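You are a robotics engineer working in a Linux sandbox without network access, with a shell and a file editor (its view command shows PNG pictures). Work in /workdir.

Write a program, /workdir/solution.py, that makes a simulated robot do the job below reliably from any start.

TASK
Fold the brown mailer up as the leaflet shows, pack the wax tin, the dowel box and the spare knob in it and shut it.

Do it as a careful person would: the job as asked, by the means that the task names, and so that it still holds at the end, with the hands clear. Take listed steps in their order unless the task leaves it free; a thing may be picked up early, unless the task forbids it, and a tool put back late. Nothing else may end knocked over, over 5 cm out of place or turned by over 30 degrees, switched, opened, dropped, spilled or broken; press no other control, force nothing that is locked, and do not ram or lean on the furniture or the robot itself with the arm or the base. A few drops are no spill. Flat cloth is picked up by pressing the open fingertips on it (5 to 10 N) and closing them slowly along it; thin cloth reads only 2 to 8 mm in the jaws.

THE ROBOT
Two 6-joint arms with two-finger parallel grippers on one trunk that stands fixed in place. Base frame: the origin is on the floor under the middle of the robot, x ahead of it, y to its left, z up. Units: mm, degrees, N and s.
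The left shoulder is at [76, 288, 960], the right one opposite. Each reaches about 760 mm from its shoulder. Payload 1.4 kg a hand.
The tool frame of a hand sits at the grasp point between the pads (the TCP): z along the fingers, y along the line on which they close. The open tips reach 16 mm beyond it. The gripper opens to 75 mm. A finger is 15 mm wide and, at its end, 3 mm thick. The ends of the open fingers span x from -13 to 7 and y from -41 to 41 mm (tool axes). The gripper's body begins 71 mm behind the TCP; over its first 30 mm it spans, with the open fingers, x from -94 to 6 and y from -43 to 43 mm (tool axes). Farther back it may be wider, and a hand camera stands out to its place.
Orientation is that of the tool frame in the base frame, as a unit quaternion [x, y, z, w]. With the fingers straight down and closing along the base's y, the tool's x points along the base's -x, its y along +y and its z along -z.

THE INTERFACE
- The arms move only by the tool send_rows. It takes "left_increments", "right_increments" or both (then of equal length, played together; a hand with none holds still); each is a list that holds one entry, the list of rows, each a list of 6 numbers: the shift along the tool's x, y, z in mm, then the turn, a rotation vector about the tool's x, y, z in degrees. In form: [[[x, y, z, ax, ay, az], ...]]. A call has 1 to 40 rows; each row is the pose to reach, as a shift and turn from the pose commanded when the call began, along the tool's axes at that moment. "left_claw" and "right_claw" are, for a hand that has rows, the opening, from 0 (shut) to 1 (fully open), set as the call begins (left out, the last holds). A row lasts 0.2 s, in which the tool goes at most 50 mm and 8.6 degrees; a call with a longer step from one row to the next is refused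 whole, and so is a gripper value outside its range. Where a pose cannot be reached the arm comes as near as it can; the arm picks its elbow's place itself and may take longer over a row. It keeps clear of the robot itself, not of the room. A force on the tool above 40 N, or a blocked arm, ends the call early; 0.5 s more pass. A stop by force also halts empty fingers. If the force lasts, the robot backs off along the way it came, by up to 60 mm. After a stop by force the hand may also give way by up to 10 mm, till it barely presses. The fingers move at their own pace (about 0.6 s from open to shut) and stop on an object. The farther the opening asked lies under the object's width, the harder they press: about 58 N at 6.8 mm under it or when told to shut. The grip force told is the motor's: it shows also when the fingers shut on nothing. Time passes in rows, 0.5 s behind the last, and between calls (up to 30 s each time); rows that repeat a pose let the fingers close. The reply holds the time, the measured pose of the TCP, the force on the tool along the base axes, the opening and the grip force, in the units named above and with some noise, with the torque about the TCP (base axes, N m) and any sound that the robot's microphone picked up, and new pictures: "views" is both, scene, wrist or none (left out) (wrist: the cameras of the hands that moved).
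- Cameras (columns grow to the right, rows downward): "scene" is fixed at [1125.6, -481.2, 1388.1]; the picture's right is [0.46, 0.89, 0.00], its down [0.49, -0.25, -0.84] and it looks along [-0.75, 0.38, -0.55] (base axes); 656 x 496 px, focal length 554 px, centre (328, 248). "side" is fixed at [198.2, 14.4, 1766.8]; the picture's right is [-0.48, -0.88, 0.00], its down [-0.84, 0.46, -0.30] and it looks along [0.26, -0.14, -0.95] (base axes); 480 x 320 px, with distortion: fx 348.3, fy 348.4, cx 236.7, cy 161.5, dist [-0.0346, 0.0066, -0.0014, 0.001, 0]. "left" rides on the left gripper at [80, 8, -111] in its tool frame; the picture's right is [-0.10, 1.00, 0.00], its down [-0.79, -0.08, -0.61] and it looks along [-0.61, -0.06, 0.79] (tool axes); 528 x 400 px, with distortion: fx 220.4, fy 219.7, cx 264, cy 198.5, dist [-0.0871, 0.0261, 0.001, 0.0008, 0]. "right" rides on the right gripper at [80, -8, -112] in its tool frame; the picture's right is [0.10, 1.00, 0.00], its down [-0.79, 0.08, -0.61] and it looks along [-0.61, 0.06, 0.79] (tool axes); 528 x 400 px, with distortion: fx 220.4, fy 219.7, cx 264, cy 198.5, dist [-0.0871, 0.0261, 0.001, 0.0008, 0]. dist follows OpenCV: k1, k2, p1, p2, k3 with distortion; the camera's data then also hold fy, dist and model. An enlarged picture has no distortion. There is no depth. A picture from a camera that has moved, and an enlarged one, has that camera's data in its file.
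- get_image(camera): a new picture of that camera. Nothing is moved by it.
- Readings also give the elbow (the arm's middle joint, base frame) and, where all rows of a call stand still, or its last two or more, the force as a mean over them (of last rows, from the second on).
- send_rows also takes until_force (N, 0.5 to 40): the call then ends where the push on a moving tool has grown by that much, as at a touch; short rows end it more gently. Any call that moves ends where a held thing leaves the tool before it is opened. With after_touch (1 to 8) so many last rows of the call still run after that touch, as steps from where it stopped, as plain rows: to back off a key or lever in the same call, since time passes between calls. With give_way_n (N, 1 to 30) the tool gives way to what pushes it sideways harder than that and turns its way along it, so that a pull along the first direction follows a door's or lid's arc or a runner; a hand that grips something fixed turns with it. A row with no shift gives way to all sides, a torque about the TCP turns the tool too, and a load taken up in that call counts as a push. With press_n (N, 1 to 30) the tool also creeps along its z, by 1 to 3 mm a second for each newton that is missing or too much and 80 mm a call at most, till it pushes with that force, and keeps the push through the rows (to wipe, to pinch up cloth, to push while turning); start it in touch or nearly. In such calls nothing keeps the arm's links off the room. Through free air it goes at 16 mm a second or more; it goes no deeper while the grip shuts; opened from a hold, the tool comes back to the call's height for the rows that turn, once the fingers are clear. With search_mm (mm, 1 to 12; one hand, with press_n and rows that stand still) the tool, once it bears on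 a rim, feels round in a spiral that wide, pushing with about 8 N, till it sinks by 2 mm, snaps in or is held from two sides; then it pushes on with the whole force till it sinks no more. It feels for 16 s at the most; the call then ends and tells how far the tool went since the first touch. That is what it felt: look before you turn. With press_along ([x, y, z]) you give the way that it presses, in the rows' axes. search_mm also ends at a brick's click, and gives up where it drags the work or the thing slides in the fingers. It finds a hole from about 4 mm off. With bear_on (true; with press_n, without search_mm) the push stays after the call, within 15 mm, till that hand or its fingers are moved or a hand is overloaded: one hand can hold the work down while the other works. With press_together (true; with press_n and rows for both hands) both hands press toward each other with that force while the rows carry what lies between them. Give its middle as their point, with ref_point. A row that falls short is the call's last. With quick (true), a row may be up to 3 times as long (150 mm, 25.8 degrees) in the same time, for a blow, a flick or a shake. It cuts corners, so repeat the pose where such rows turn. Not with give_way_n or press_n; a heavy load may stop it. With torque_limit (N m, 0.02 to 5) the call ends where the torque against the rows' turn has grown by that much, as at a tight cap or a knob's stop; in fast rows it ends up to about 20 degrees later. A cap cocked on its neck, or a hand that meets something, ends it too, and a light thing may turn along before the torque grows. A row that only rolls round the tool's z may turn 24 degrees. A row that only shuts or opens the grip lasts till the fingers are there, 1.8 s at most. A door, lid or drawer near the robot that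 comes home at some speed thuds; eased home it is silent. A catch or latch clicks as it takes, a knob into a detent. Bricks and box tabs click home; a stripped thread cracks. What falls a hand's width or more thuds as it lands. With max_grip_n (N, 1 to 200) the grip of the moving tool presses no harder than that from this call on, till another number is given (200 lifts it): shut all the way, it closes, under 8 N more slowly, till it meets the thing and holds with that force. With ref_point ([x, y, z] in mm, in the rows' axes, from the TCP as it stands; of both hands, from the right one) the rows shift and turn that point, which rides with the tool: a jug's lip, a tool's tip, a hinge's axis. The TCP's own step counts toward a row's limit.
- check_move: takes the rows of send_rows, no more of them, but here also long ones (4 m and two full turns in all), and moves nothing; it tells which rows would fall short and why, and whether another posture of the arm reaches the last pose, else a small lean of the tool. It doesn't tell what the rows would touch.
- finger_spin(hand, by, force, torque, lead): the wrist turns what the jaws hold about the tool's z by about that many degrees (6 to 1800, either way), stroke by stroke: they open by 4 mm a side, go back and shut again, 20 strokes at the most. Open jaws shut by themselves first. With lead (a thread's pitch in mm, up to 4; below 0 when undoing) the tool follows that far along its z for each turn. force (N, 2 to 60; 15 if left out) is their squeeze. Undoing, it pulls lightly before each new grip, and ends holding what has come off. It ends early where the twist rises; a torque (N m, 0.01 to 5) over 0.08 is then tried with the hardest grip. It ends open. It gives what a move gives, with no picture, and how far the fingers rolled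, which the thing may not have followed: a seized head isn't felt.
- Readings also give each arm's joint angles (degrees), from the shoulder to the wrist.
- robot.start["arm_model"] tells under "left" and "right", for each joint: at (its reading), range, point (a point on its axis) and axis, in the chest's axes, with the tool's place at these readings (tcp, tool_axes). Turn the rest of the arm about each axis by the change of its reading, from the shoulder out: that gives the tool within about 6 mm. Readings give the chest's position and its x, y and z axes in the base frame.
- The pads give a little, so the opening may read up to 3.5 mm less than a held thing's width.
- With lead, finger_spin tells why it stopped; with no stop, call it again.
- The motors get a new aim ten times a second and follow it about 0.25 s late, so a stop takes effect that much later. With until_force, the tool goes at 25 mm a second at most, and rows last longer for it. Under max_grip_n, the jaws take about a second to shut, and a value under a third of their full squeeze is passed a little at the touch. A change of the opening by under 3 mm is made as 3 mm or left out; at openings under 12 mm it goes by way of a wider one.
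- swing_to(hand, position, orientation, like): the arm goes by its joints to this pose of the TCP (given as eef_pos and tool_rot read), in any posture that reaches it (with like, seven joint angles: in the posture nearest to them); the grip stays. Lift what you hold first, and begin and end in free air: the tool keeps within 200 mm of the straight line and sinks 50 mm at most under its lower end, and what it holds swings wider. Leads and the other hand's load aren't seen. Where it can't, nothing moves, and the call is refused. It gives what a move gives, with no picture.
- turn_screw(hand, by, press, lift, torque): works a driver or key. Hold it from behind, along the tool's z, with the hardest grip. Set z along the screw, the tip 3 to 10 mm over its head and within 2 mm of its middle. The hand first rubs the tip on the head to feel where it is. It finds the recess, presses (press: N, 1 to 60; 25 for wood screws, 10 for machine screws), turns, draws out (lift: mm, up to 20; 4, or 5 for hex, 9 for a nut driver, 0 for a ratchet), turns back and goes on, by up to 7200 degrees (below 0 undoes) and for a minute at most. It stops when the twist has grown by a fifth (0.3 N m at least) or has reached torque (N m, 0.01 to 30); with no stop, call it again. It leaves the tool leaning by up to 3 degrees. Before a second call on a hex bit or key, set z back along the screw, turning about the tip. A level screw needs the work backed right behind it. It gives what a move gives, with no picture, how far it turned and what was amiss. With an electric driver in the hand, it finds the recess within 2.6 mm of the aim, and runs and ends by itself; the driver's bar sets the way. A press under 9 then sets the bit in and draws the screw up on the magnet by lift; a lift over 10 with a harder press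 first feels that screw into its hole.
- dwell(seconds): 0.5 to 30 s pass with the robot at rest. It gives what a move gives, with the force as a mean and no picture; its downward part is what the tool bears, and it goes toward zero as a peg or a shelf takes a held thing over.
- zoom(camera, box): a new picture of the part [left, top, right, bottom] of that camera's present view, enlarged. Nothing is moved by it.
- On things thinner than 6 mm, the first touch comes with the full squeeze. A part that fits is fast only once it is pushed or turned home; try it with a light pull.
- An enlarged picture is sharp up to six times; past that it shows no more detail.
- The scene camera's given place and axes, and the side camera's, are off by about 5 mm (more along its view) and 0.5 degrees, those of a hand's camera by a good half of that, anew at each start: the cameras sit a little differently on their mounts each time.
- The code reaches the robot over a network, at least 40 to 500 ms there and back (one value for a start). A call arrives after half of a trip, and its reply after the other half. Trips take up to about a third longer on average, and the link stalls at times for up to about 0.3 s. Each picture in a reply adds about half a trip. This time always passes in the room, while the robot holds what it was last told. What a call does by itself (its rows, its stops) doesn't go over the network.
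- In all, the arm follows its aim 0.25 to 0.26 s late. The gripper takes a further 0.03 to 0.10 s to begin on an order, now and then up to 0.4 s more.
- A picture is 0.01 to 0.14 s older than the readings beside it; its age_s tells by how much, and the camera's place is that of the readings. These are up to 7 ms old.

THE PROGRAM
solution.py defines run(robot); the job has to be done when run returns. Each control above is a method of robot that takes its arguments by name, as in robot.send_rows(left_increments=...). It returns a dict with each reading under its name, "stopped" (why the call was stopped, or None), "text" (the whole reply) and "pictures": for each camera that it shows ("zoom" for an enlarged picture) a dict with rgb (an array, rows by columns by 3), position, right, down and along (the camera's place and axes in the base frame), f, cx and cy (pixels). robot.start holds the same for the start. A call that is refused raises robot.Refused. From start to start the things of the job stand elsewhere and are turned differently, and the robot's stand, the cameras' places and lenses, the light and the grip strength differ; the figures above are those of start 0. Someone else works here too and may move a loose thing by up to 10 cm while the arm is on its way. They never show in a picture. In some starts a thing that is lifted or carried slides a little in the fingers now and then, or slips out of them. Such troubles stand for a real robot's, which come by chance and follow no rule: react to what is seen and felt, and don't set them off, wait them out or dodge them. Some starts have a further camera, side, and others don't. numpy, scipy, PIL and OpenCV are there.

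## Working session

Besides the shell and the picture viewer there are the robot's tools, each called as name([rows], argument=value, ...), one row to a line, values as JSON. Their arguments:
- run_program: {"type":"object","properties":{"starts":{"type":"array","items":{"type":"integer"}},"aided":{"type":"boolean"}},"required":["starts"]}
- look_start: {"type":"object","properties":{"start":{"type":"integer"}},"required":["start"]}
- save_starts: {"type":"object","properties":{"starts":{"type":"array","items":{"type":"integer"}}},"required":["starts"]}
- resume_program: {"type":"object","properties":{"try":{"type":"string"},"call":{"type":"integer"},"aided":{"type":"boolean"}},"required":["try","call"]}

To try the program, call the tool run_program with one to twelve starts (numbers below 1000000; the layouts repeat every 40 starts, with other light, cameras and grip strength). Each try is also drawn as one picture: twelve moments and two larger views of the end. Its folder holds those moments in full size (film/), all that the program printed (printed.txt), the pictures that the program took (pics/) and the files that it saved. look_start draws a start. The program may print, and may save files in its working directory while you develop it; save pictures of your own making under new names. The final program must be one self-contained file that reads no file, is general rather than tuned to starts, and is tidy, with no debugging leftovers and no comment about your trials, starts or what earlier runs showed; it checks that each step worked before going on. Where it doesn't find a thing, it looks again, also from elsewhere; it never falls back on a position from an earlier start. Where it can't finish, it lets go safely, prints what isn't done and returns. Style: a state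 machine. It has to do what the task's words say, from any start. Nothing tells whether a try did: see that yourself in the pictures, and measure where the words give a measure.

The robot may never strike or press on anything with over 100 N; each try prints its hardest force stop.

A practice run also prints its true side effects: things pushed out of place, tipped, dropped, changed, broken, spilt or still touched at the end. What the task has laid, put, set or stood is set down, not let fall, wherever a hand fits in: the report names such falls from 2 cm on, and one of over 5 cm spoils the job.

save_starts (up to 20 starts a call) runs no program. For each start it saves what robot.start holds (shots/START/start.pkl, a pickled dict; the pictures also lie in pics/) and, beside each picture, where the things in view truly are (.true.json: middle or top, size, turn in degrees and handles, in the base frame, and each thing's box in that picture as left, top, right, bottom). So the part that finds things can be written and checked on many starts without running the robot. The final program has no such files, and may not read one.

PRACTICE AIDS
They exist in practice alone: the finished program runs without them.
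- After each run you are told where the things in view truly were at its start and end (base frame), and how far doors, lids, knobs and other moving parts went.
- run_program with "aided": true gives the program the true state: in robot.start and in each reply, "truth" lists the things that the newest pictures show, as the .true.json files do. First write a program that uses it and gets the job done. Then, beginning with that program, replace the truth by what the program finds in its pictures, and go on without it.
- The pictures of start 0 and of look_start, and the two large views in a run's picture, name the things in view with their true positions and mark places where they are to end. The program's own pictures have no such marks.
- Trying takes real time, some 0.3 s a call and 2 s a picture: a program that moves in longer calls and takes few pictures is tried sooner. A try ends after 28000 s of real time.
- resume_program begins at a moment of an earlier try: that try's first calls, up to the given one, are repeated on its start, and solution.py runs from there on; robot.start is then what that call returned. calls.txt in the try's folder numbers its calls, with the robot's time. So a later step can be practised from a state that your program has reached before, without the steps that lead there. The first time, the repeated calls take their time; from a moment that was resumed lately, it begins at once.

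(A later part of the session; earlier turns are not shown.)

run_program(starts=[70,71,72,73])

```text
start 70: the program ran to its end; ended at 378 s after 227 calls; force stops 0; side effects: none; picture: runs/089_start70/film.png
truly, at the start (base frame, mm): brown mailer middle [456.0, 119.0, 741.0], turned -145.0 degrees; wax tin middle [549.0, 402.0, 750.0], turned -121.0 degrees; brown mailer inside top [459.0, 116.0, 742.0], turned -145.0 degrees; dowel box middle [673.0, -289.0, 750.0], turned 166.0 degrees; spare knob middle [479.0, -194.0, 751.0], turned -40.0 degrees; brown mailer front wall middle [408.0, 187.0, 741.0], turned to 0.0 degrees (shut 90.0, open 0.0); brown mailer right front ear middle [313.0, 117.0, 741.0], turned to -0.0 degrees (shut 90.0, open 0.0); brown mailer right outer wall middle [356.0, 48.0, 741.0], turned to -0.0 degrees (shut 90.0, open 0.0); brown mailer right wall top middle [332.0, 31.0, 741.0], turned to -0.0 degrees (shut 90.0, open 0.0); brown mailer left front ear middle [505.0, 254.0, 741.0], turned to -0.0 degrees (shut 90.0, open 0.0); brown mailer right inner wall middle [309.0, 14.0, 741.0], turned to -0.0 degrees (shut 90.0, open 0.0); brown mailer back wall middle [505.0, 51.0, 741.0], turned to -0.0 degrees (shut 90.0, open 0.0); brown mailer left outer wall middle [557.0, 190.0, 741.0], turned to -0.0 degrees (shut 90.0, open 0.0); brown mailer right back ear middle [407.0, -16.0, 741.0], turned to 0.0 degrees (shut 90.0, open 0.0); brown mailer left wall top middle [580.0, 207.0, 741.0], turned to 0.0 degrees (shut 90.0, open 0.0); brown mailer left inner wall middle [604.0, 224.0, 741.0], turned to 0.0 degrees (shut 90.0, open 0.0)
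truly, at the end (base frame, mm): brown mailer middle [456.0, 119.0, 741.0], turned -145.0 degrees; wax tin middle [498.0, 411.0, 750.0], turned -141.0 degrees; brown mailer inside top [459.0, 116.0, 742.0], turned -145.0 degrees; dowel box middle [724.0, -324.0, 750.0], turned 165.0 degrees; spare knob middle [405.0, -430.0, 751.0], turned -40.0 degrees; brown mailer right front ear middle [313.0, 117.0, 741.0], turned to -0.0 degrees (shut 90.0, open 0.0); brown mailer front wall middle [408.0, 187.0, 741.0], turned to 0.0 degrees (shut 90.0, open 0.0); brown mailer right outer wall middle [356.0, 48.0, 741.0], turned to -0.0 degrees (shut 90.0, open 0.0); brown mailer right wall top middle [332.0, 31.0, 741.0], turned to -0.0 degrees (shut 90.0, open 0.0); brown mailer right inner wall middle [309.0, 14.0, 741.0], turned to -0.0 degrees (shut 90.0, open 0.0); brown mailer right back ear middle [407.0, -16.0, 741.0], turned to 0.0 degrees (shut 90.0, open 0.0); brown mailer right lid wing middle [465.0, -79.0, 741.0], turned to 0.0 degrees (shut 90.0, open 0.0); brown mailer left front ear middle [505.0, 254.0, 741.0], turned to -0.0 degrees (shut 90.0, open 0.0); brown mailer back wall middle [505.0, 51.0, 741.0], turned to -0.0 degrees (shut 90.0, open 0.0); brown mailer left outer wall middle [557.0, 190.0, 741.0], turned to -0.0 degrees (shut 90.0, open 0.0); brown mailer left wall top middle [580.0, 207.0, 741.0], turned to 0.0 degrees (shut 90.0, open 0.0)
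truly, parts that move: brown mailer front wall turns from 90 (shut) to 0 (open) degrees: 0 at the start, 0 to 0 on the way, 0 at the end; brown mailer right front ear turns from 90 (shut) to 0 (open) degrees: -0 at the start, -0 to -0 on the way, -0 at the end; brown mailer right outer wall turns from 90 (shut) to 0 (open) degrees: -0 at the start, -0 to -0 on the way, -0 at the end; brown mailer right wall top turns from 90 (shut) to 0 (open) degrees: -0 at the start, -0 to -0 on the way, -0 at the end; brown mailer left front ear turns from 90 (shut) to 0 (open) degrees: -0 at the start, -0 to -0 on the way, -0 at the end; brown mailer right inner wall turns from 90 (shut) to 0 (open) degrees: -0 at the start, -0 to -0 on the way, -0 at the end; brown mailer back wall turns from 90 (shut) to 0 (open) degrees: -0 at the start, -0 to -0 on the way, -0 at the end; brown mailer left outer wall turns from 90 (shut) to 0 (open) degrees: -0 at the start, -0 to -0 on the way, -0 at the end
In "clear": a move was stopped (stopped in row 4 (left hand): the held thing left the tool; the commanded pose is now the measured one).
In "clear": a hand cannot reach [ 680. -311.  854.].
In "clear": a hand cannot reach [ 675. -309.  854.].
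In "clear": a hand cannot reach [ 675. -311.  854.].
In "clear": a hand cannot reach [ 675. -310.  854.].
In "clear": a hand cannot reach [ 675. -310.  854.].
Could not set the dowel box aside. Not done: folding the mailer, packing the spare knob, packing the wax tin, packing the dowel box, shutting the lid.

start 71: the program ran to its end; ended at 1120 s after 663 calls; force stops 0; side effects: none; picture: runs/089_start71/film.png
truly, at the start (base frame, mm): brown mailer middle [347.0, -88.0, 741.0], turned 117.0 degrees; wax tin middle [340.0, 275.0, 750.0], turned 5.0 degrees; brown mailer inside top [344.0, -90.0, 742.0], turned 117.0 degrees; dowel box middle [328.0, -488.0, 750.0], turned 179.0 degrees; spare knob middle [541.0, -189.0, 751.0], turned 141.0 degrees; brown mailer right wall top middle [278.0, 48.0, 741.0], turned to 0.0 degrees (shut 90.0, open 0.0); brown mailer right inner wall middle [265.0, 73.0, 741.0], turned to 0.0 degrees (shut 90.0, open 0.0); brown mailer right outer wall middle [292.0, 21.0, 741.0], turned to 0.0 degrees (shut 90.0, open 0.0); brown mailer left back ear middle [328.0, -230.0, 741.0], turned to 0.0 degrees (shut 90.0, open 0.0); brown mailer left lid wing middle [247.0, -260.0, 741.0], turned to 0.0 degrees (shut 90.0, open 0.0); brown mailer right back ear middle [221.0, -20.0, 741.0], turned to 0.0 degrees (shut 90.0, open 0.0); brown mailer right front ear middle [366.0, 54.0, 741.0], turned to -0.0 degrees (shut 90.0, open 0.0); brown mailer left outer wall middle [403.0, -198.0, 741.0], turned to -0.0 degrees (shut 90.0, open 0.0); brown mailer left wall top middle [416.0, -224.0, 741.0], turned to 0.0 degrees (shut 90.0, open 0.0); brown mailer left inner wall middle [429.0, -250.0, 741.0],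 turned to 0.0 degrees (shut 90.0, open 0.0); brown mailer back wall middle [273.0, -126.0, 741.0], turned to -0.0 degrees (shut 90.0, open 0.0)
truly, at the end (base frame, mm): brown mailer middle [371.0, 0.0, 741.0], turned -95.0 degrees; wax tin middle [390.0, 34.0, 752.0], turned 29.0 degrees; brown mailer inside top [375.0, 0.0, 742.0], turned -95.0 degrees; dowel box middle [362.0, -44.0, 752.0], turned 175.0 degrees; brown mailer right wall top middle [364.0, -93.0, 795.0], turned to 89.0 degrees (shut 90.0, open 0.0); brown mailer left wall top middle [379.0, 94.0, 795.0], turned to 87.7 degrees (shut 90.0, open 0.0); brown mailer right front ear middle [332.0, -90.0, 767.0], turned to 89.5 degrees (shut 90.0, open 0.0); brown mailer right lid wing middle [363.0, -83.0, 773.0], turned to 100.2 degrees (shut 90.0, open 0.0); brown mailer right outer wall middle [363.0, -95.0, 768.0], turned to 89.5 degrees (shut 90.0, open 0.0); brown mailer right inner wall middle [364.0, -90.0, 769.0], turned to 90.2 degrees (shut 90.0, open 0.0); brown mailer left front ear middle [347.0, 96.0, 767.0], turned to 89.5 degrees (shut 90.0, open 0.0); brown mailer lid middle [371.0, 0.0, 793.0], turned to 90.7 degrees (shut 90.0, open 0.0); brown mailer left lid wing middle [377.0, 85.0, 773.0], turned to 98.1 degrees (shut 90.0, open 0.0); brown mailer left outer wall middle [379.0, 96.0, 768.0], turned to 89.5 degrees (shut 90.0, open 0.0); brown mailer left inner wall middle [379.0, 91.0, 769.0], turned to 91.9 degrees (shut 90.0, open 0.0); brown mailer left back ear middle [410.0, 91.0, 766.0], turned to 89.5 degrees (shut 90.0, open 0.0)
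truly, parts that move: brown mailer right wall top turns from 90 (shut) to 0 (open) degrees: 0 at the start, -0.4 to 100.1 on the way, 89 at the end; brown mailer right inner wall turns from 90 (shut) to 0 (open) degrees: 0 at the start, 0 to 108 on the way, 90.2 at the end; brown mailer right outer wall turns from 90 (shut) to 0 (open) degrees: 0 at the start, -2.3 to 90.5 on the way, 89.5 at the end; brown mailer left back ear turns from 90 (shut) to 0 (open) degrees: 0 at the start, 0 to 150.7 on the way, 89.5 at the end; brown mailer left lid wing turns from 90 (shut) to 0 (open) degrees: 0 at the start, -0.3 to 165.3 on the way, 98.1 at the end; brown mailer right back ear turns from 90 (shut) to 0 (open) degrees: 0 at the start, -2.3 to 151 on the way, 89.5 at the end; brown mailer right front ear turns from 90 (shut) to 0 (open) degrees: -0 at the start, -6.6 to 151.4 on the way, 89.5 at the end; brown mailer left outer wall turns from 90 (shut) to 0 (open) degrees: -0 at the start, -0 to 90.5 on the way, 89.5 at the end
The mailer is folded, packed and shut.

start 72: the program ran to its end; ended at 1008 s after 601 calls; force stops 1, the hardest at 40 N; side effects: none; picture: runs/089_start72/film.png
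truly, at the start (base frame, mm): brown mailer middle [271.0, -126.0, 741.0], turned -53.0 degrees; wax tin middle [256.0, 196.0, 750.0], turned -147.0 degrees; brown mailer inside top [274.0, -123.0, 742.0], turned -53.0 degrees; dowel box middle [469.0, -295.0, 750.0], turned 21.0 degrees; spare knob middle [460.0, -470.0, 751.0], turned -70.0 degrees; brown mailer left back ear middle [265.0, 18.0, 741.0], turned to 0.0 degrees (shut 90.0, open 0.0); brown mailer left lid wing middle [339.0, 61.0, 741.0], turned to 0.0 degrees (shut 90.0, open 0.0); brown mailer left outer wall middle [197.0, -27.0, 741.0], turned to 0.0 degrees (shut 90.0, open 0.0); brown mailer left wall top middle [179.0, -4.0, 741.0], turned to 0.0 degrees (shut 90.0, open 0.0); brown mailer back wall middle [337.0, -76.0, 741.0], turned to -0.0 degrees (shut 90.0, open 0.0); brown mailer left inner wall middle [162.0, 19.0, 741.0], turned to 0.0 degrees (shut 90.0, open 0.0); brown mailer lid middle [402.0, -26.0, 741.0], turned to -0.0 degrees (shut 90.0, open 0.0); brown mailer left front ear middle [135.0, -80.0, 741.0], turned to -0.0 degrees (shut 90.0, open 0.0); brown mailer tuck flap middle [465.0, 21.0, 741.0], turned to -0.0 degrees (shut 90.0, open 0.0); brown mailer right front ear middle [276.0, -269.0, 741.0], turned to -0.0 degrees (shut 90.0, open 0.0); brown mailer front wall middle [205.0, -175.0, 741.0], turned to 0.0 degrees (shut 90.0, open 0.0)
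truly, at the end (base frame, mm): brown mailer middle [370.0, 5.0, 741.0], turned -99.0 degrees; wax tin middle [387.0, 37.0, 752.0], turned -67.0 degrees; brown mailer inside top [374.0, 5.0, 742.0], turned -99.0 degrees; dowel box middle [364.0, -39.0, 752.0], turned -9.0 degrees; spare knob middle [348.0, 10.0, 753.0], turned -109.0 degrees; brown mailer right wall top middle [355.0, -87.0, 795.0], turned to 88.6 degrees (shut 90.0, open 0.0); brown mailer left wall top middle [384.0, 98.0, 795.0], turned to 88.0 degrees (shut 90.0, open 0.0); brown mailer right lid wing middle [355.0, -77.0, 773.0], turned to 102.3 degrees (shut 90.0, open 0.0); brown mailer right front ear middle [324.0, -82.0, 767.0], turned to 89.5 degrees (shut 90.0, open 0.0); brown mailer right outer wall middle [355.0, -89.0, 768.0], turned to 89.5 degrees (shut 90.0, open 0.0); brown mailer right inner wall middle [356.0, -84.0, 769.0], turned to 90.6 degrees (shut 90.0, open 0.0); brown mailer right back ear middle [386.0, -92.0, 766.0], turned to 89.5 degrees (shut 90.0, open 0.0); brown mailer left lid wing middle [381.0, 89.0, 773.0], turned to 98.8 degrees (shut 90.0, open 0.0); brown mailer left outer wall middle [385.0, 100.0, 768.0], turned to 89.5 degrees (shut 90.0, open 0.0); brown mailer left inner wall middle [384.0, 96.0, 769.0], turned to 92.2 degrees (shut 90.0, open 0.0); brown mailer lid middle [370.0, 6.0, 793.0], turned to 90.8 degrees (shut 90.0, open 0.0)
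truly, parts that move: brown mailer left back ear turns from 90 (shut) to 0 (open) degrees: 0 at the start, 0 to 154.9 on the way, 89.5 at the end; brown mailer left lid wing turns from 90 (shut) to 0 (open) degrees: 0 at the start, -1.5 to 166.1 on the way, 98.8 at the end; brown mailer left outer wall turns from 90 (shut) to 0 (open) degrees: 0 at the start, -1.1 to 90.5 on the way, 89.5 at the end; brown mailer left wall top turns from 90 (shut) to 0 (open) degrees: 0 at the start, -0.1 to 103.1 on the way, 88 at the end; brown mailer back wall turns from 90 (shut) to 0 (open) degrees: -0 at the start, -0.1 to 143.2 on the way, 91.4 at the end; brown mailer left inner wall turns from 90 (shut) to 0 (open) degrees: 0 at the start, -0.1 to 107.5 on the way, 92.2 at the end; brown mailer lid turns from 90 (shut) to 0 (open) degrees: -0 at the start, -34.2 to 90.8 on the way, 90.8 at the end; brown mailer left front ear turns from 90 (shut) to 0 (open) degrees: -0 at the start, -8.9 to 159 on the way, 89.5 at the end
The mailer is folded, packed and shut.

start 73: the program ran to its end; ended at 1155 s after 629 calls; force stops 0; side effects: none; picture: runs/089_start73/film.png
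truly, at the start (base frame, mm): brown mailer middle [393.0, 123.0, 741.0], turned -100.0 degrees; wax tin middle [510.0, 503.0, 750.0], turned -15.0 degrees; brown mailer inside top [397.0, 122.0, 742.0], turned -100.0 degrees; dowel box middle [420.0, -148.0, 750.0], turned 130.0 degrees; spare knob middle [419.0, -314.0, 751.0], turned -176.0 degrees; brown mailer left front ear middle [333.0, 253.0, 741.0], turned to -0.0 degrees (shut 90.0, open 0.0); brown mailer front wall middle [312.0, 137.0, 741.0], turned to 0.0 degrees (shut 90.0, open 0.0); brown mailer left outer wall middle [414.0, 244.0, 741.0], turned to -0.0 degrees (shut 90.0, open 0.0); brown mailer left wall top middle [420.0, 273.0, 741.0], turned to 0.0 degrees (shut 90.0, open 0.0); brown mailer left inner wall middle [425.0, 301.0, 741.0], turned to 0.0 degrees (shut 90.0, open 0.0); brown mailer left back ear middle [494.0, 225.0, 741.0], turned to 0.0 degrees (shut 90.0, open 0.0); brown mailer back wall middle [475.0, 109.0, 741.0], turned to -0.0 degrees (shut 90.0, open 0.0); brown mailer right front ear middle [292.0, 21.0, 741.0], turned to -0.0 degrees (shut 90.0, open 0.0); brown mailer right outer wall middle [372.0, 2.0, 741.0], turned to -0.0 degrees (shut 90.0, open 0.0); brown mailer left lid wing middle [576.0, 200.0, 741.0], turned to 0.0 degrees (shut 90.0, open 0.0); brown mailer right wall top middle [367.0, -27.0, 741.0], turned to 0.0 degrees (shut 90.0, open 0.0)
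truly, at the end (base frame, mm): brown mailer middle [390.0, -1.0, 741.0], turned -96.0 degrees; wax tin middle [405.0, 33.0, 752.0], turned 144.0 degrees; brown mailer inside top [394.0, -1.0, 742.0], turned -96.0 degrees; dowel box middle [377.0, -42.0, 752.0], turned 175.0 degrees; spare knob middle [364.0, 6.0, 753.0], turned 157.0 degrees; brown mailer right wall top middle [380.0, -94.0, 795.0], turned to 87.9 degrees (shut 90.0, open 0.0); brown mailer right front ear middle [348.0, -90.0, 767.0], turned to 89.5 degrees (shut 90.0, open 0.0); brown mailer right lid wing middle [380.0, -83.0, 773.0], turned to 102.3 degrees (shut 90.0, open 0.0); brown mailer left wall top middle [400.0, 93.0, 795.0], turned to 87.4 degrees (shut 90.0, open 0.0); brown mailer right outer wall middle [380.0, -96.0, 768.0], turned to 89.5 degrees (shut 90.0, open 0.0); brown mailer right inner wall middle [380.0, -91.0, 769.0], turned to 91.4 degrees (shut 90.0, open 0.0); brown mailer right back ear middle [411.0, -97.0, 766.0], turned to 89.5 degrees (shut 90.0, open 0.0); brown mailer left front ear middle [368.0, 96.0, 767.0], turned to 89.5 degrees (shut 90.0, open 0.0); brown mailer lid middle [390.0, -1.0, 793.0], turned to 90.7 degrees (shut 90.0, open 0.0); brown mailer left lid wing middle [397.0, 83.0, 773.0], turned to 101.0 degrees (shut 90.0, open 0.0); brown mailer left outer wall middle [400.0, 95.0, 768.0], turned to 89.5 degrees (shut 90.0, open 0.0)
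truly, parts that move: brown mailer left front ear turns from 90 (shut) to 0 (open) degrees: -0 at the start, -16.9 to 156.8 on the way, 89.5 at the end; brown mailer front wall turns from 90 (shut) to 0 (open) degrees: 0 at the start, -22.8 to 148.3 on the way, 89 at the end; brown mailer left outer wall turns from 90 (shut) to 0 (open) degrees: -0 at the start, -0.7 to 90.5 on the way, 89.5 at the end; brown mailer left wall top turns from 90 (shut) to 0 (open) degrees: 0 at the start, -0.2 to 103.4 on the way, 87.4 at the end; brown mailer left inner wall turns from 90 (shut) to 0 (open) degrees: 0 at the start, 0 to 106.3 on the way, 92.7 at the end; brown mailer left back ear turns from 90 (shut) to 0 (open) degrees: 0 at the start, 0 to 151.3 on the way, 89.5 at the end; brown mailer back wall turns from 90 (shut) to 0 (open) degrees: -0 at the start, -0 to 143 on the way, 91.4 at the end; brown mailer right front ear turns from 90 (shut) to 0 (open) degrees: -0 at the start, -16.9 to 155 on the way, 89.5 at the end
In "pack": a move was stopped (stopped in row 7 (left hand): the held thing left the tool; the commanded pose is now the measured one).
In "pack": a move was stopped (stopped in row 5 (left hand): the held thing left the tool; the commanded pose is now the measured one).
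The mailer is folded, packed and shut.
```

```bash
cd /workdir && wc -l src/*.py && cat src/30_steps.py
```

```text
   412 src/10_rig.py
    86 src/20_sight.py
   307 src/22_mailer.py
   121 src/24_things.py
   147 src/26_eyes.py
   578 src/30_steps.py
   566 src/40_job.py
  2217 total


# ------------------------------------------------------------------ folding

PRY_X, TIP_X = 30, 38  # where along the front wall it is lifted, and where it is held to tip the base
HUB = (0, 46)  # the middle of the flat blank
SPOTS = [(side * x, y) for side in (1, -1) for x, y in (
    (180, 28), (180, -28), (124, 0), (115, 80), (115, -80), (55, -82), (60, 82), (105, 178), (45, 242), (60, 150),
    (60, 0))]
HOVER = 45  # the height from which fingertips come down on the flat blank
SETTING = 8  # seconds for which a crease is held, to take its set
HOLD_X, HOLD_LEAN = 56, 20  # where the helping hand holds the front wall, and how it leans
GRIP_DEPTH = 28  # how far from its crease the fingertips hold the front wall


def side_of(box, hand):
    """The sign of the mailer's x on this hand's side of the robot."""
    return 1 if box.axes[1, 0] * OUTWARD[hand] > 0 else -1


def bearing(side, degrees):
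    """A bearing that is given for the mailer's +x side, mirrored to this side."""
    return degrees if side > 0 else 180 - degrees


def on_front(box, x, angle, side, lean=0, crease=(-56, .8), force=np.zeros(3), depth=GRIP_DEPTH):
    """The hand in the plane of the front wall, when that stands at this angle."""
    return Aim(box.at(x, crease[0] - depth * cos(angle), crease[1] + depth * sin(angle)),
               box.hand(side * lean, angle - 90, bearing(side, 0)), force)


def take_front(rig, hand, box, x, angle, lean=0):
    """Pinches the front wall from above, sets it upright and tells how high it is held."""
    side = side_of(box, hand)
    for slant in (angle, (angle + 90) / 2, 90):
        astride = on_front(box, x, angle, side, lean, depth=GRIP_DEPTH + 2)
        astride = astride._replace(axes=on_front(box, x, slant, side, lean).axes)
        above = astride._replace(at=astride.at - 65 * astride.axes[:, 2])
        if rig.reaches(hand, [above, astride]) > 6 and (above.at - 180 * above.axes[:, 2])[0] > 190:
            break
    rig.swing(hand, above._replace(at=above.at + 15 * Z), 55)
    rig.go(hand, above, astride)
    rig.grip(hand, 0)
    rig.go(hand, on_front(box, x, 90, side, lean), on_front(box, x, 90, side, lean, force=8 * Z), hold=1)
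    depth = box.local(rig.here(hand).at)[2] - .8
    rig.goal[hand] = on_front(box, x, 90, side, lean, depth=depth)
    return depth


def let_go(rig, hand, width=25):
    """Opens the jaws and draws the fingers up and back."""
    if rig.goal[hand].force.any():
        rig.shift(hand, Z)
    rig.grip(hand, width, hold=2)
    rig.shift(hand, 65 * unit(Z - rig.goal[hand].axes[:, 2]))


def press_down(rig, hand, at, axes, width, force=14, height=90):
    rig.swing(hand, Aim(at + height * Z, axes), width)
    rig.go(hand, *[Aim(at + gap * Z, axes) for gap in (20, 9, 4, 0)], Aim(at, axes, force * Z))


def lift_off(rig, hand, height=90):
    rig.go(hand, rig.goal[hand]._replace(force=np.zeros(3)),
           rig.goal[hand]._replace(at=rig.goal[hand].at + height * Z, force=np.zeros(3)))


def drag(rig, places, touches, press=10):
    """Slides the flat blank through these places under a fingertip of each hand."""
    ways = {}
    for hand in sorted(touches, key=lambda hand: -places[0].at(*touches[hand][0])[1] * OUTWARD[hand]):
        spot, axes = touches[hand]
        points = [place.at(*spot, 1.6) for place in places]
        steps = np.diff(points, axis=0)
        ways[hand] = [Aim(point, axes, press * (Z - .55 * step / max(np.linalg.norm(step), 2)))
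                      for point, step in zip(points[1:], steps)] + [Aim(points[-1], axes, press * Z)]
        press_down(rig, hand, points[0], axes, 0, press, HOVER)
    rig.move(ways, step=15)
    rig.move({hand: [way[-1]._replace(force=np.zeros(3)), Aim(way[-1].at + HOVER * Z, way[-1].axes)]
              for hand, way in ways.items()})


# A fingertip on a spot of the blank, and the balls that hold its arm at some places of a slide.
Touch = namedtuple('Touch', 'spot axes middles radii')


def touch_at(rig, hand, spot, places, edge):
    """A way for the hand to stay on that spot of the blank through these places, or None."""
    track = np.array([place.at(*spot) for place in places])
    if track[:, 0].min() < max(edge + 18, 205) or (track[:, 1] * OUTWARD[hand]).min() < -160:
        return None
    for camera, lean in ((125, 0), (125, 15), (100, 10), (150, 22)):
        axes = leaning(camera * OUTWARD[hand], lean)
        postures, margin = rig.postures(hand, [Aim(at, axes) for at in (*track, *(track[[0, -1]] + HOVER * Z))])
        if margin > 9 and min(rig.room(hand, q, 0, rig.obstacles[rig.obstacles[:, 2] > TABLE + 15]).min()
                              for q in postures) > 12:
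            middles, radii = zip(*[rig.arms[hand].balls(q, 0) for q in postures])
            return Touch(spot, axes, middles, radii[0])
    return None


def plan_drag(rig, box, goal, edge, spots):
    """The longest slide toward the goal for which both hands find one of these spots on the blank."""
    turn = wrap(goal.yaw - box.yaw)
    for share in (1, .7, .5, .35, .2):
        swept = turn * share
        if abs(swept) > 70:
            continue
        hub = goal.at(*HUB)
        if abs(turn) > 30:
            hub[0] = edge + 110
        first = box.at(*HUB)
        places = between(box, placed(HUB, first + (hub - first) * min(1, 1.5 * share), box.yaw + 1.1 * swept), HUB)
        some = places[::max(1, len(places) // 3)] + places[-1:]
        left, right = ([touch for spot in spots if (touch := touch_at(rig, hand, spot, some, edge))] for hand in HANDS)
        pairs = [(np.linalg.norm(np.subtract(a.spot, b.spot)), a, b) for a in left for b in right
                 if all((cdist(*middles) - a.radii - b.radii[:, None]).min() > 25
                        for middles in zip(b.middles, a.middles))]
        apart, a, b = max(pairs, key=lambda pair: pair[0], default=(0, None, None))
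        if apart > 250:
            return places, {LEFT: a[:2], RIGHT: b[:2]}
    raise Trouble('the hands find no hold on the blank')


def between(start, end, spot=(0, 0)):
    """Places from start to end, over which that spot of the mailer goes straight."""
    turn, first, last = wrap(end.yaw - start.yaw), start.at(*spot), end.at(*spot)
    count = 2 + int(max(abs(turn) / 6, np.linalg.norm(last - first) / 15))
    return [placed(spot, first + (last - first) * share, start.yaw + turn * share)
            for share in np.linspace(0, 1, count)]


def placed(spot, at, yaw):
    """The place that has this spot of the mailer at that point."""
    return Place(*(at[:2] - (spin(yaw * Z) @ vec(*spot, 0))[:2]), yaw)


def span_front(rig, hand, box, lean, press, grip):
    """Stands one finger on the base and closes the other on the front wall's edge.

    Returns what gives the aims that lean the hand back about the standing finger.
    """
    side = side_of(box, hand)
    tilted = lambda lean: box.hand(0, lean, bearing(side, 0))
    press_down(rig, hand, box.at(side * PRY_X, -74, .8), tilted(lean), OPEN, press)
    rig.grip(hand, 0, force=grip, hold=5)
    inner = vec(0, -side * rig.width(hand) / 2, 16)
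    pivot = rig.here(hand, inner).at * vec(1, 1, 0) + box.at(0, 0, 1.6) * Z
    return lambda lean, press=0, up=0: Aim(pivot + up * Z, tilted(lean), press * Z, inner)


def pry_front(rig, hand, box, grip):
    """Levers the edge of the flat front wall up, till it slips off the finger."""
    leaned = span_front(rig, hand, box, -2, 24, grip)
    with suppress(Trouble):  # the jolt of that can stop the arm
        for lean in (0, 10, 17, 24, 31, 40):
            rig.go(hand, leaned(lean, 28), turn=4)
            if rig.width(hand) < 40:
                break
    rig.shift(hand, 12 * Z, width=OPEN)
    rig.go(hand, leaned(0, up=60))


def push_front_up(rig, hand, box):
    """Folds the half raised front wall over between the jaws, or levers it higher if it is too low for that."""
    leaned = span_front(rig, hand, box, 0, 21, 7)
    with suppress(Trouble):
        rig.go(hand, leaned(2, 24), leaned(25, 24), turn=4)
        if rig.width(hand) > 30:
            rig.go(hand, leaned(56, 24), turn=4, hold=4)
        else:
            rig.go(hand, leaned(38, 24), max_grip_n=16, width=0, turn=4, hold=4)
    if rig.width(hand) > 30:
        rig.shift(hand, 12 * Z, width=OPEN)
        rig.go(hand, leaned(0, up=80))
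    else:
        tip, level = rig.here(hand), leaned(0).axes
        rig.go(hand, Aim(tip.at + 3 * Z, tip.axes), Aim(tip.at + 3 * Z, level))
        rig.go(hand, Aim(tip.at + box.along(0, -6, 20), level), width=45)
        lift_off(rig, hand, 50)


def fold_back(rig, hand, box, depth):
    """Tips the base, by the held front wall, over the back wall and down again."""
    side, helper = side_of(box, hand), OTHER[hand]

    def tipped(base, wall, press=0., spring=0., away=0.):
        crease = 56 - away - 112 * cos(min(base, 130)), .8 + 112 * sin(base)
        return on_front(box, side * TIP_X, wall, side, crease=crease, depth=depth,
                        force=box.axes @ spin(-base * X) @ vec(0, -press, -spring))

    pin = Aim(box.at(-side * 80, 94, 1.6), box.hand(-side * 38, 25, bearing(-side, 0)))
    press_down(rig, helper, pin.at, pin.axes, 0, 14)
    try:
        rig.go(hand, tipped(15, 90, 0, 1), tipped(30, 90, 0, 1), tipped(45, 90, 1, 2), tipped(60, 90, 3, 3),
               tipped(75, 90, 5, 3), tipped(90, 93, 8, 3), tipped(107, 102, 10, 3))
        spring = 3
        for _ in range(2):
            spring += rig.insist(hand, box.along(0, sin(107), cos(107)))
            depth -= (rig.here(hand).at - rig.goal[hand].at) @ rig.goal[hand].axes[:, 2]
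            rig.go(hand, tipped(107, 102, 10, spring))
        rig.go(helper, *[pin._replace(at=pin.at + box.along(-side * out, back, up))
                         for out, back, up in ((6, 1, 1), (28, 6, 14), (125, 30, 55), (245, 30, 120))])
        rig.park(helper)
    except Trouble:  # left standing on its back wall, the blank would be hard to take again
        rig.go_on(hand, [tipped(base, 90) for base in range(105, -1, -15)])
        raise
    for base, wall, press in ((118, 112, 8), (130, 120, 5), (140, 125, 3), (146, 127, 2)):
        rig.go(hand, tipped(base, wall, press, spring))
        spring += rig.insist(hand, box.along(0, sin(base), cos(base)))
    rig.dwell(2.5 * SETTING)
    rig.go(hand, *[tipped(base, wall, away=away) for base, wall, away in (
        (135, 125, 0), (120, 120, 10), (105, 112, 25), (90, 105, 45), (70, 105, 45), (50, 105, 45), (35, 105, 30),
        (18, 105, 12), (0, 110, 0), (0, 90, 0))])


def carry(rig, hand, box, to):
    """Slides the mailer by the held front wall toward another place, and tells where it has got to."""
    aim = rig.goal[hand]
    at, axes = box.local(aim.at) + 2.5 * Z, box.axes.T @ aim.axes
    rig.go(hand, *[Aim(place.at(*at), place.axes @ axes) for place in between(box, to)[1:]])
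    return placed(at[:2], rig.here(hand).at, to.yaw)


def pin_side(rig, hand, box):
    """Holds the flat side panel on this hand's side down."""
    side = side_of(box, hand)
    press_down(rig, hand, box.at(side * 168, -3, 1.6), box.hand(side * 35, 0, bearing(side, 0)), OPEN, 18)


def crease_front(rig, hand, box, angle, peak=149):
    """Pushes the front wall well over, so that it springs back to upright."""
    side = side_of(box, hand)
    inward = lambda wall: box.along(0, sin(wall), cos(wall))

    def outside(wall, push=0.):
        return Aim(box.at(side * 26, -56 - 38 * cos(wall), .8 + 38 * sin(wall)) - 4.5 * inward(wall),
                   box.hand(side * 18, np.interp(wall, (50, 110), (-22, -5)), bearing(side, 0)), -push * inward(wall))

    way = [outside(wall, np.interp(wall, (angle, angle + 50), (0, 4.5))) for wall in np.linspace(angle, peak, 10)]
    start = way[0]._replace(at=way[0].at + box.along(0, -26))
    rig.swing(hand, start._replace(at=start.at + 70 * Z), 0)
    rig.go(hand, start, *way)
    for _ in range(2):
        rig.insist(hand, inward(peak))
    rig.dwell(SETTING)
    rig.go(hand, outside(130), outside(110), outside(90), outside(75), outside(75)._replace(at=outside(75).at + 70 * Z))


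def fold_ear(rig, hand, box, end, wall):
    """Hooks a finger behind the ear at this end (+1 is the back) and pushes it well round.

    At the back the jaws stand open, which keeps the hand's body in front of the lid's wing.
    """
    side = side_of(box, hand)
    width, forward = (60, 10) if end > 0 else (0, 0)

    def behind(angle, reach=39, gap=3, height=23):
        crease = 56 + height * cos(wall) / sin(wall)
        at = box.at(side * (93.4 + reach * cos(angle) + gap * sin(angle)),
                    end * (crease - reach * sin(angle) + gap * cos(angle)), height)
        axes = box.hand(side * np.interp(angle, (20, 90), (48, 43)), -forward, bearing(side, 0))
        return Aim(at, axes, point=vec(0, -side * width / 2, 16))

    hook = behind(0, 37, 15)
    beside = hook._replace(at=hook.at + box.along(side * 40, 0, 5))
    rig.swing(hand, beside._replace(at=beside.at + box.along(side * 10, -end * 10, 45)), width)
    rig.go(hand, beside, hook, *[behind(angle) for angle in np.linspace(10, 152, 10)])
    rig.dwell(SETTING)
    rig.go(hand, *[behind(angle) for angle in (125, 105, 85, 65)],
           behind(65)._replace(at=behind(65).at + box.along(side * 60, 0, 30)))


def hold_front(rig, hand, box, angle):
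    """Takes the front wall near this hand's end of it, out of the other hand's way."""
    return take_front(rig, hand, box, side_of(box, hand) * HOLD_X, angle, HOLD_LEAN)


def holding(box, hand, depth, angle):
    side = side_of(box, hand)
    return on_front(box, side * HOLD_X, angle, side, HOLD_LEAN, depth=depth)


def hold_back_upright(rig, hand, box, wall):
    """Pinches the back ear on this hand's side and turns the back wall upright by it."""
    side, crease = side_of(box, hand), box.at(0, 56, .8)

    def turned(aim, by):
        turn = spin(box.along(by, 0))
        return Aim(crease + turn @ (aim.at - crease), turn @ aim.axes)

    astride = lambda y, z: turned(Aim(box.at(side * 93.4, y, z), box.hand(0, -44, bearing(side, -90))), wall - 90)
    rig.swing(hand, astride(0, 95), 40)
    rig.go(hand, astride(12, 62), astride(28, 24), hold=1)
    rig.grip(hand, 0)
    held = rig.here(hand)
    rig.go(hand, *[turned(held, by) for by in np.linspace(0, 88.5 - wall, 4)], hold=1)


def on_side(box, hand, y=-5, z=91, press=0):
    """The hand astride the side wall or above it, with the lowest corner of its fingertips at y, z."""
    side = side_of(box, hand)
    return Aim(box.at(side * 93.4, y, z), box.hand(0, -38, bearing(side, -90)), press * Z, vec(6, 0, 16))


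def hold_side(rig, hand, box):
    """Stands the fingertips on the base and clamps both ears, or the finished wall, on this hand's side."""
    astride = partial(on_side, box, hand)
    rig.swing(hand, astride(), 44)
    rig.go(hand, astride(0, 60), astride(8, 22))
    rig.go(hand, astride(8, 9), astride(8, 4), astride(8, 1.6), astride(8, 1.6, 4), width=16, hold=2)
    rig.grip(hand, 0)
    rig.go(hand, astride(8, 1.6, 8))


def at_side(box, hand, x, z, outward, offset, forward=34):
    """The hand at the side wall, leaning outward, with the point that lies so far toward its inner finger at x, z."""
    side = side_of(box, hand)
    return Aim(box.at(side * x, -14, z), box.hand(side * outward, -forward, bearing(side, -90)),
               point=vec(0, side * offset, 16))


def raise_side(rig, hand, box):
    """The other hand tips the mailer, and this one gets under the flat side panel and pushes it up and over."""
    side, helper, tip = side_of(box, hand), OTHER[hand], partial(at_side, box, hand)
    level = rig.goal[helper]
    edge, roll = box.at(-side * 95.7, 0), spin(box.along(0, -side * 24))
    rig.swing(hand, tip(235, 110, 62, 0, 10), 0)
    rig.go(helper, level._replace(at=edge + roll @ (level.at - edge), axes=roll @ level.axes))
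    rig.go(hand, tip(225, 50, 65, 0, 10), tip(152, 44, 65, 0, 12))
    rig.move({hand: [tip(134, 42, 60, 0, 20)], helper: [level]})
    rig.go(hand, tip(122, 48, 50, 0, 28), tip(112, 56, 40, 0))
    rig.go(hand, tip(108, 64, 35, 15), tip(101, 76, 30, 15), width=30)
    rig.go(hand, tip(87, 78, 27, 15), tip(76, 70, 25, 15), tip(71, 57, 22, 15), step=12)


def raise_side_again(rig, hand, box):
    """One finger pushes the half rolled side wall upright, and the other creases its top and presses it inward."""
    side, tip = side_of(box, hand), partial(at_side, box, hand)

    def on_top(z, press=0):
        return Aim(box.at(side * 90.5, -28, z), tip(0, 0, 52, 0, 18).axes, press * box.along(side * .15, 0, 1),
                   vec(0, side * 16, 2))

    rig.swing(hand, tip(190, 90, 55, -23, 20), 46)
    rig.go(hand, tip(175, 30, 55, -23, 20), tip(130, 30, 55, -23, 26), tip(100, 37, 52, -23, 26), step=15)
    rig.go(hand, on_top(72), on_top(57), width=32, step=6)
    rig.go(hand, on_top(56, 27), hold=4)
    rig.go(hand, on_top(58), on_top(66), step=6)
    rig.go(hand, tip(71, 57, 22, 15), width=30, step=6, turn=4)


def latch_side(rig, hand, box):
    """Presses the inner wall down and pinches it home, easing the pinch till both tabs are heard to go in."""
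    tip, clicks, hold = partial(at_side, box, hand), rig.clicks, rig.goal[OTHER[hand]]
    rig.go(hand, tip(70, 42, 10, 15), tip(70, 24, 0, 15), tip(74, 12, 0, 15), tip(79, 12, 0, 15), step=10)
    try:
        rig.go(hand, tip(93, 12, 0, 0), width=0, step=4, hold=4, max_grip_n=100)
    except Trouble:  # the jolt of the jaws can stop the hands, which then lose their push
        rig.move({hand: [tip(93, 12, 0, 0)], OTHER[hand]: [hold]}, {hand: 0}, step=4, hold=3)
    for grip in (12, 8, 5):
        if rig.clicks < clicks + 2:
            rig.go(hand, tip(93, 10, 0, 0)._replace(force=16 * Z), width=0, hold=4, max_grip_n=grip)
    let_go(rig, hand)


# ------------------------------------------------------------------ packing

TAKING, LOW, OVER_WALLS = 2, 31, 74  # the heights of the fingertips when they take a thing and when they carry it
BERTHS = {KNOB: (-2, -22), TIN: (-36, 13), DOWELS: (43, -2)}  # in the order of packing

# A way to hold a thing: the hand, the bearing of its camera, its lean and the thing's width in its jaws.
Grasp = namedtuple('Grasp', 'hand camera lean across')


def hand_for(at):
    return LEFT if at[1] > 0 else RIGHT


def lean_inside(y):
    """The lean that takes a hand past the front wall and the open lid to this y in the mailer."""
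    return 29.5 + .43 * y


def beyond_walls(box, thing):
    """How far outside the mailer's walls the middle of the thing is."""
    return (abs(box.local(thing.origin)[:2]) - (95.7, 56)).max()


def over(at, grasp, height):
    """The hand with the lowest corner of its fingertips that high over the point."""
    return Aim(at + (height + 6 * abs(sin(grasp.lean))) * Z, leaning(grasp.camera, grasp.lean))


def before(at, grasp):
    """From where the hand comes down on a thing."""
    aim = over(at, grasp, LOW)
    return aim._replace(at=aim.at - 55 * aim.axes[:, 2])


def close_view(at, grasp):
    """From where the hand looks at a thing before taking it: just above it, unless that view is too flat."""
    return viewpoint(at + 10 * Z, 235, leaning(grasp.camera, 34)) if grasp.lean > 36 else over(at, grasp, LOW - 4)


def ease(rig, at, grasp):
    """How freely the hand gets at a thing in this way: the least of its margins, in degrees and mm."""
    postures, margin = rig.postures(grasp.hand, [over(at, grasp, TAKING), over(at, grasp, LOW), before(at, grasp)])
    if margin < 3:
        return margin - 100
    middles, radii = rig.arms[grasp.hand].balls(postures[0], OPEN)
    above = (middles[:, 2] - radii)[len(FINGER_BALLS) * 2:].min() - TABLE
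    return min(margin, above, *[rig.room(grasp.hand, q, OPEN, rig.obstacles).min() + 5 for q in postures], 25)


def best_grasp(rig, thing, leans, endwise=False):
    """The easiest way to take the thing with one of these leans, the first of them preferred, and its ease."""
    hand, (length, width) = hand_for(thing.origin), thing.size
    if thing.oblong:
        ways = [(thing.yaw + turn, length if turn % 180 else width) for turn in range(0, 360, 90 if endwise else 180)]
    else:
        ways = [(camera * OUTWARD[hand], width) for camera in range(45, 230, 15)]
    grasps = [Grasp(hand, camera, lean, across) for camera, across in ways for lean in leans]
    eases = [ease(rig, thing.origin, grasp) for grasp in grasps]
    best = np.argmax([value - abs(grasp.lean - leans[0]) / 8 - abs(wrap(grasp.camera - 150 * OUTWARD[hand])) / 30
                      for grasp, value in zip(grasps, eases)])
    return grasps[best], eases[best]


def pick_up(rig, at, grasp):
    """Takes the thing under the hand and lifts it."""
    hand = grasp.hand
    rig.go(hand, over(at, grasp, LOW - 6), over(at, grasp, TAKING), step=15)
    rig.grip(hand, 0, 14, hold=5)
    if not 12 < rig.width(hand) < grasp.across + 8:
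        raise Trouble('the jaws missed the thing')
    rig.loads[hand] = rig.width(hand)
    rig.go(hand, over(at, grasp, LOW))


def set_down(rig, at, grasp, way=()):
    """Carries the held thing through these aims, lowers it onto the point, lets go and rises again."""
    hand, above = grasp.hand, over(at, grasp, OVER_WALLS if way else LOW)
    if not rig.holds(hand):
        raise Trouble('the thing has slipped out of the jaws')
    rig.go(hand, *way, *[above] * 3, over(at, grasp, TAKING + 7), over(at, grasp, TAKING - 1))
    if not rig.holds(hand):
        raise Trouble('the thing has slipped out of the jaws')
    rig.grip(hand, rig.loads.pop(hand) + 9, hold=2)
    rig.go(hand, above)


def reseat(rig, box, thing, berth):
    """Takes up a thing that lies near its berth in the mailer, and sets it down there."""
    hand, (x, y, _) = hand_for(thing.origin), box.local(thing.origin)
    grasp = Grasp(hand, box.yaw - 90, lean_inside(y), np.ptp(box.local(thing.rim())[:, 0]))
    rig.swing(hand, over(thing.origin, grasp, OVER_WALLS + 20), grasp.across + 16)
    pick_up(rig, box.at(x, y, 1.6), grasp)
    set_down(rig, box.at(*berth, 1.6), grasp)
    rig.shift(hand, 50 * Z)


def slide_inside(rig, box, thing, berth, press=7):
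    """Draws a thing that lies in the mailer to its berth under a fingertip. The other hand stops the mailer."""
    start, end = box.local(thing.origin)[:2], vec(*berth)
    side = 1 if start[0] > end[0] else -1
    hand, helper = HANDS if side_of(box, LEFT) == side else HANDS[::-1]
    stop = lambda x, push=0: Aim(box.at(-side * x, -10, 30), box.hand(-side * 48, 0, bearing(-side, 0)),
                                 box.along(-side * push, 0))
    on_top = lambda spot, force=0 * Z: Aim(box.at(*spot, 39 if thing.size[1] < 26 else 21),
                                           leaning(box.yaw - 90, lean_inside(spot[1])), force)
    rig.swing(helper, stop(150), 0)
    rig.go(helper, stop(102))
    press_down(rig, hand, *on_top(start)[:2], 0, press, 70)
    rig.move({hand: [on_top(end, press * (Z - .35 * box.along(*unit(end - start))))], helper: [stop(102, 1.5)]},
             step=10, hold=2)
    rig.goal[hand] = rig.here(hand)
    rig.shift(hand, 70 * Z)
    rig.go(helper, stop(150))


# ------------------------------------------------------------------ shutting

def on_lid(box, tilt, x, along, inward=0.):
    """A point beside the lid, which is that far on its way from upright to shut."""
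    return box.at(x, 55.5 - along * sin(tilt) - inward * cos(tilt), 54.9 + along * cos(tilt) - inward * sin(tilt))


def on_tuck(box, hand, tilt, lean, press=0., shear=0., reach=26, x=45):
    """The hand astride the tuck flap, which leans forward by that much."""
    side = side_of(box, hand)
    return Aim(on_lid(box, tilt, side * x, 109.5) + box.along(0, -reach * sin(lean), reach * cos(lean)),
               box.axes @ spin(lean * X) @ spin(side * 34 * Y) @ upright(bearing(side, 0)),
               box.along(0, -press * sin(tilt) - shear * cos(tilt), press * cos(tilt) - shear * sin(tilt)))


def take_tuck(rig, hand, box, lid, tilt=0):
    """Pinches the tuck flap and holds the mailer down by it, with the lid upright."""
    lean = max(lid, 0)
    rig.swing(hand, on_tuck(box, hand, lid, lean + 12, reach=45, x=150), 60)
    rig.go(hand, on_tuck(box, hand, lid, lean + 5, reach=35, x=100), on_tuck(box, hand, lid, lean))
    rig.grip(hand, 0)
    rig.go(hand, on_tuck(box, hand, tilt, tilt, 4))


def leave_tuck(rig, hand, box):
    rig.go(hand, on_tuck(box, hand, 0, 0), width=40, hold=2)
    rig.go(hand, on_tuck(box, hand, 0, 5, reach=35, x=100), on_tuck(box, hand, 0, 15, reach=45, x=170))


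def fold_wing(rig, hand, box, peak=150):
    """Pushes the wing on this hand's side well round, so that it springs back to square."""
    side, helper = side_of(box, hand), OTHER[hand]

    def behind(angle, reach=33, gap=3, push=0.):
        at = on_lid(box, 0, side * (87.4 + reach * cos(angle) + gap * sin(angle)), 76,
                    reach * sin(angle) - gap * cos(angle))
        heading = np.interp(angle, (60, 150), (0, 30))
        return Aim(at, box.axes @ spin(-side * heading * Z) @ spin(side * 60 * Y) @ upright(bearing(side, 0)),
                   push * box.along(side * sin(angle), cos(angle)))

    rig.swing(hand, behind(0, 95, 22), 0)
    held = rig.goal[helper]
    way = [behind(angle, push=min(3, 1 + angle / 60)) for angle in np.linspace(10, peak, 10)]
    rig.go(hand, behind(0, 33, 22))
    rig.move({hand: way, helper: [held._replace(force=held.force - aim.force) for aim in way]}, step=15)
    rig.dwell(SETTING)
    rig.move({hand: [behind(angle) for angle in (130, 110, 90, 70)] + [behind(70, 33, 60)], helper: [held]})


def crease_tuck(rig, hand, box):
    """Turns the held tuck flap forward, and then the lid a little."""
    helper = OTHER[hand]
    take_front(rig, helper, box, side_of(box, helper) * 62, 88, 32)
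    rig.go(helper, rig.goal[helper]._replace(force=6 * Z))
    rig.go(hand, *[on_tuck(box, hand, -.62 * lean, lean, 0, .5 + lean / 60) for lean in np.linspace(12, 74, 7)])
    rig.dwell(SETTING)
    rig.go(hand, *[on_tuck(box, hand, tilt, lean) for tilt, lean in ((-25, 70), (-8, 64), (10, 64), (2, 66))])
    rig.go(hand, width=30, hold=2)
    rig.shift(hand, box.along(side_of(box, hand) * 110, -10, 5))
    let_go(rig, helper)


def tuck_in(rig, hand, box, lid, tuck):
    """Draws the lid down with one finger on it and one on its flap, which goes in behind the front wall.

    The other hand stands behind the mailer and keeps it from sliding off.
    """
    side, helper, width = side_of(box, hand), OTHER[hand], 50

    def astride(tilt, angle, gap=1., drag=0., reach=30, x=18):
        at = on_lid(box, tilt, side * x, 109.5 + reach * cos(angle) + gap * sin(angle),
                    reach * sin(angle) - gap * cos(angle))
        push = max(0, angle - tuck + 8) / 18 * (gap < 5)
        return Aim(at, box.hand(side * 35, min(0, 50 - tilt), bearing(side, 0)),
                   box.axes @ spin((tilt + angle) * X) @ vec(0, push, -drag), vec(5, side * width / 2, 16))

    def on_top(tilt, along, lean, opening=width, press=2.):
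        return Aim(on_lid(box, tilt, side * 18, along, -1), box.hand(side * 35, -lean, bearing(side, 0)), press * Z,
                   vec(5, -side * opening / 2, 16))

    def backing(x, y, z, force=np.zeros(3)):
        return Aim(box.at(-side * x, y, z), box.hand(-side * 52, 20 if x < 100 else 8, bearing(-side, 0)), force)

    rig.swing(hand, astride(lid, tuck, 30, x=170), width)
    rig.go(hand, astride(lid, tuck, 25), astride(lid, tuck),
           *[astride(tilt, tuck + tilt / 5) for tilt in np.linspace(lid + 8, 47, 4)], step=15)
    rig.swing(helper, backing(150, 80, 72), 0)
    rig.go(helper, backing(40, 72, 60), backing(12, 68, 44), backing(12, 59, 44))
    way = [astride(tilt, angle, drag=drag) for tilt, angle, drag in (
        (47, 85, .2), (48, 98, .5), (50, 108, .8), (53, 114, 1), (60, 114, 1.3), (67, 114, 1.3), (74, 112, 1.3))]
    for part in (way[:2], way[2:4], way[4:]):
        rig.move({hand: part, helper: [backing(12, 59, 44, -aim.force * vec(1, 1, 0)) for aim in part]}, step=8, hold=1)
    rig.move({hand: [on_top(77, 62, 14), on_top(81, 62, 3)], helper: [backing(12, 60, 44)]}, step=8, turn=4)
    rig.go(helper, backing(12, 66, 44), backing(150, 80, 72))
    rig.go(hand, on_top(83, 76, 0, OPEN), on_top(90, 78, 0, OPEN), on_top(90, 78, 0, OPEN, 12), width=OPEN, step=8)
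    rig.dwell(3)
    lift_off(rig, hand)
```

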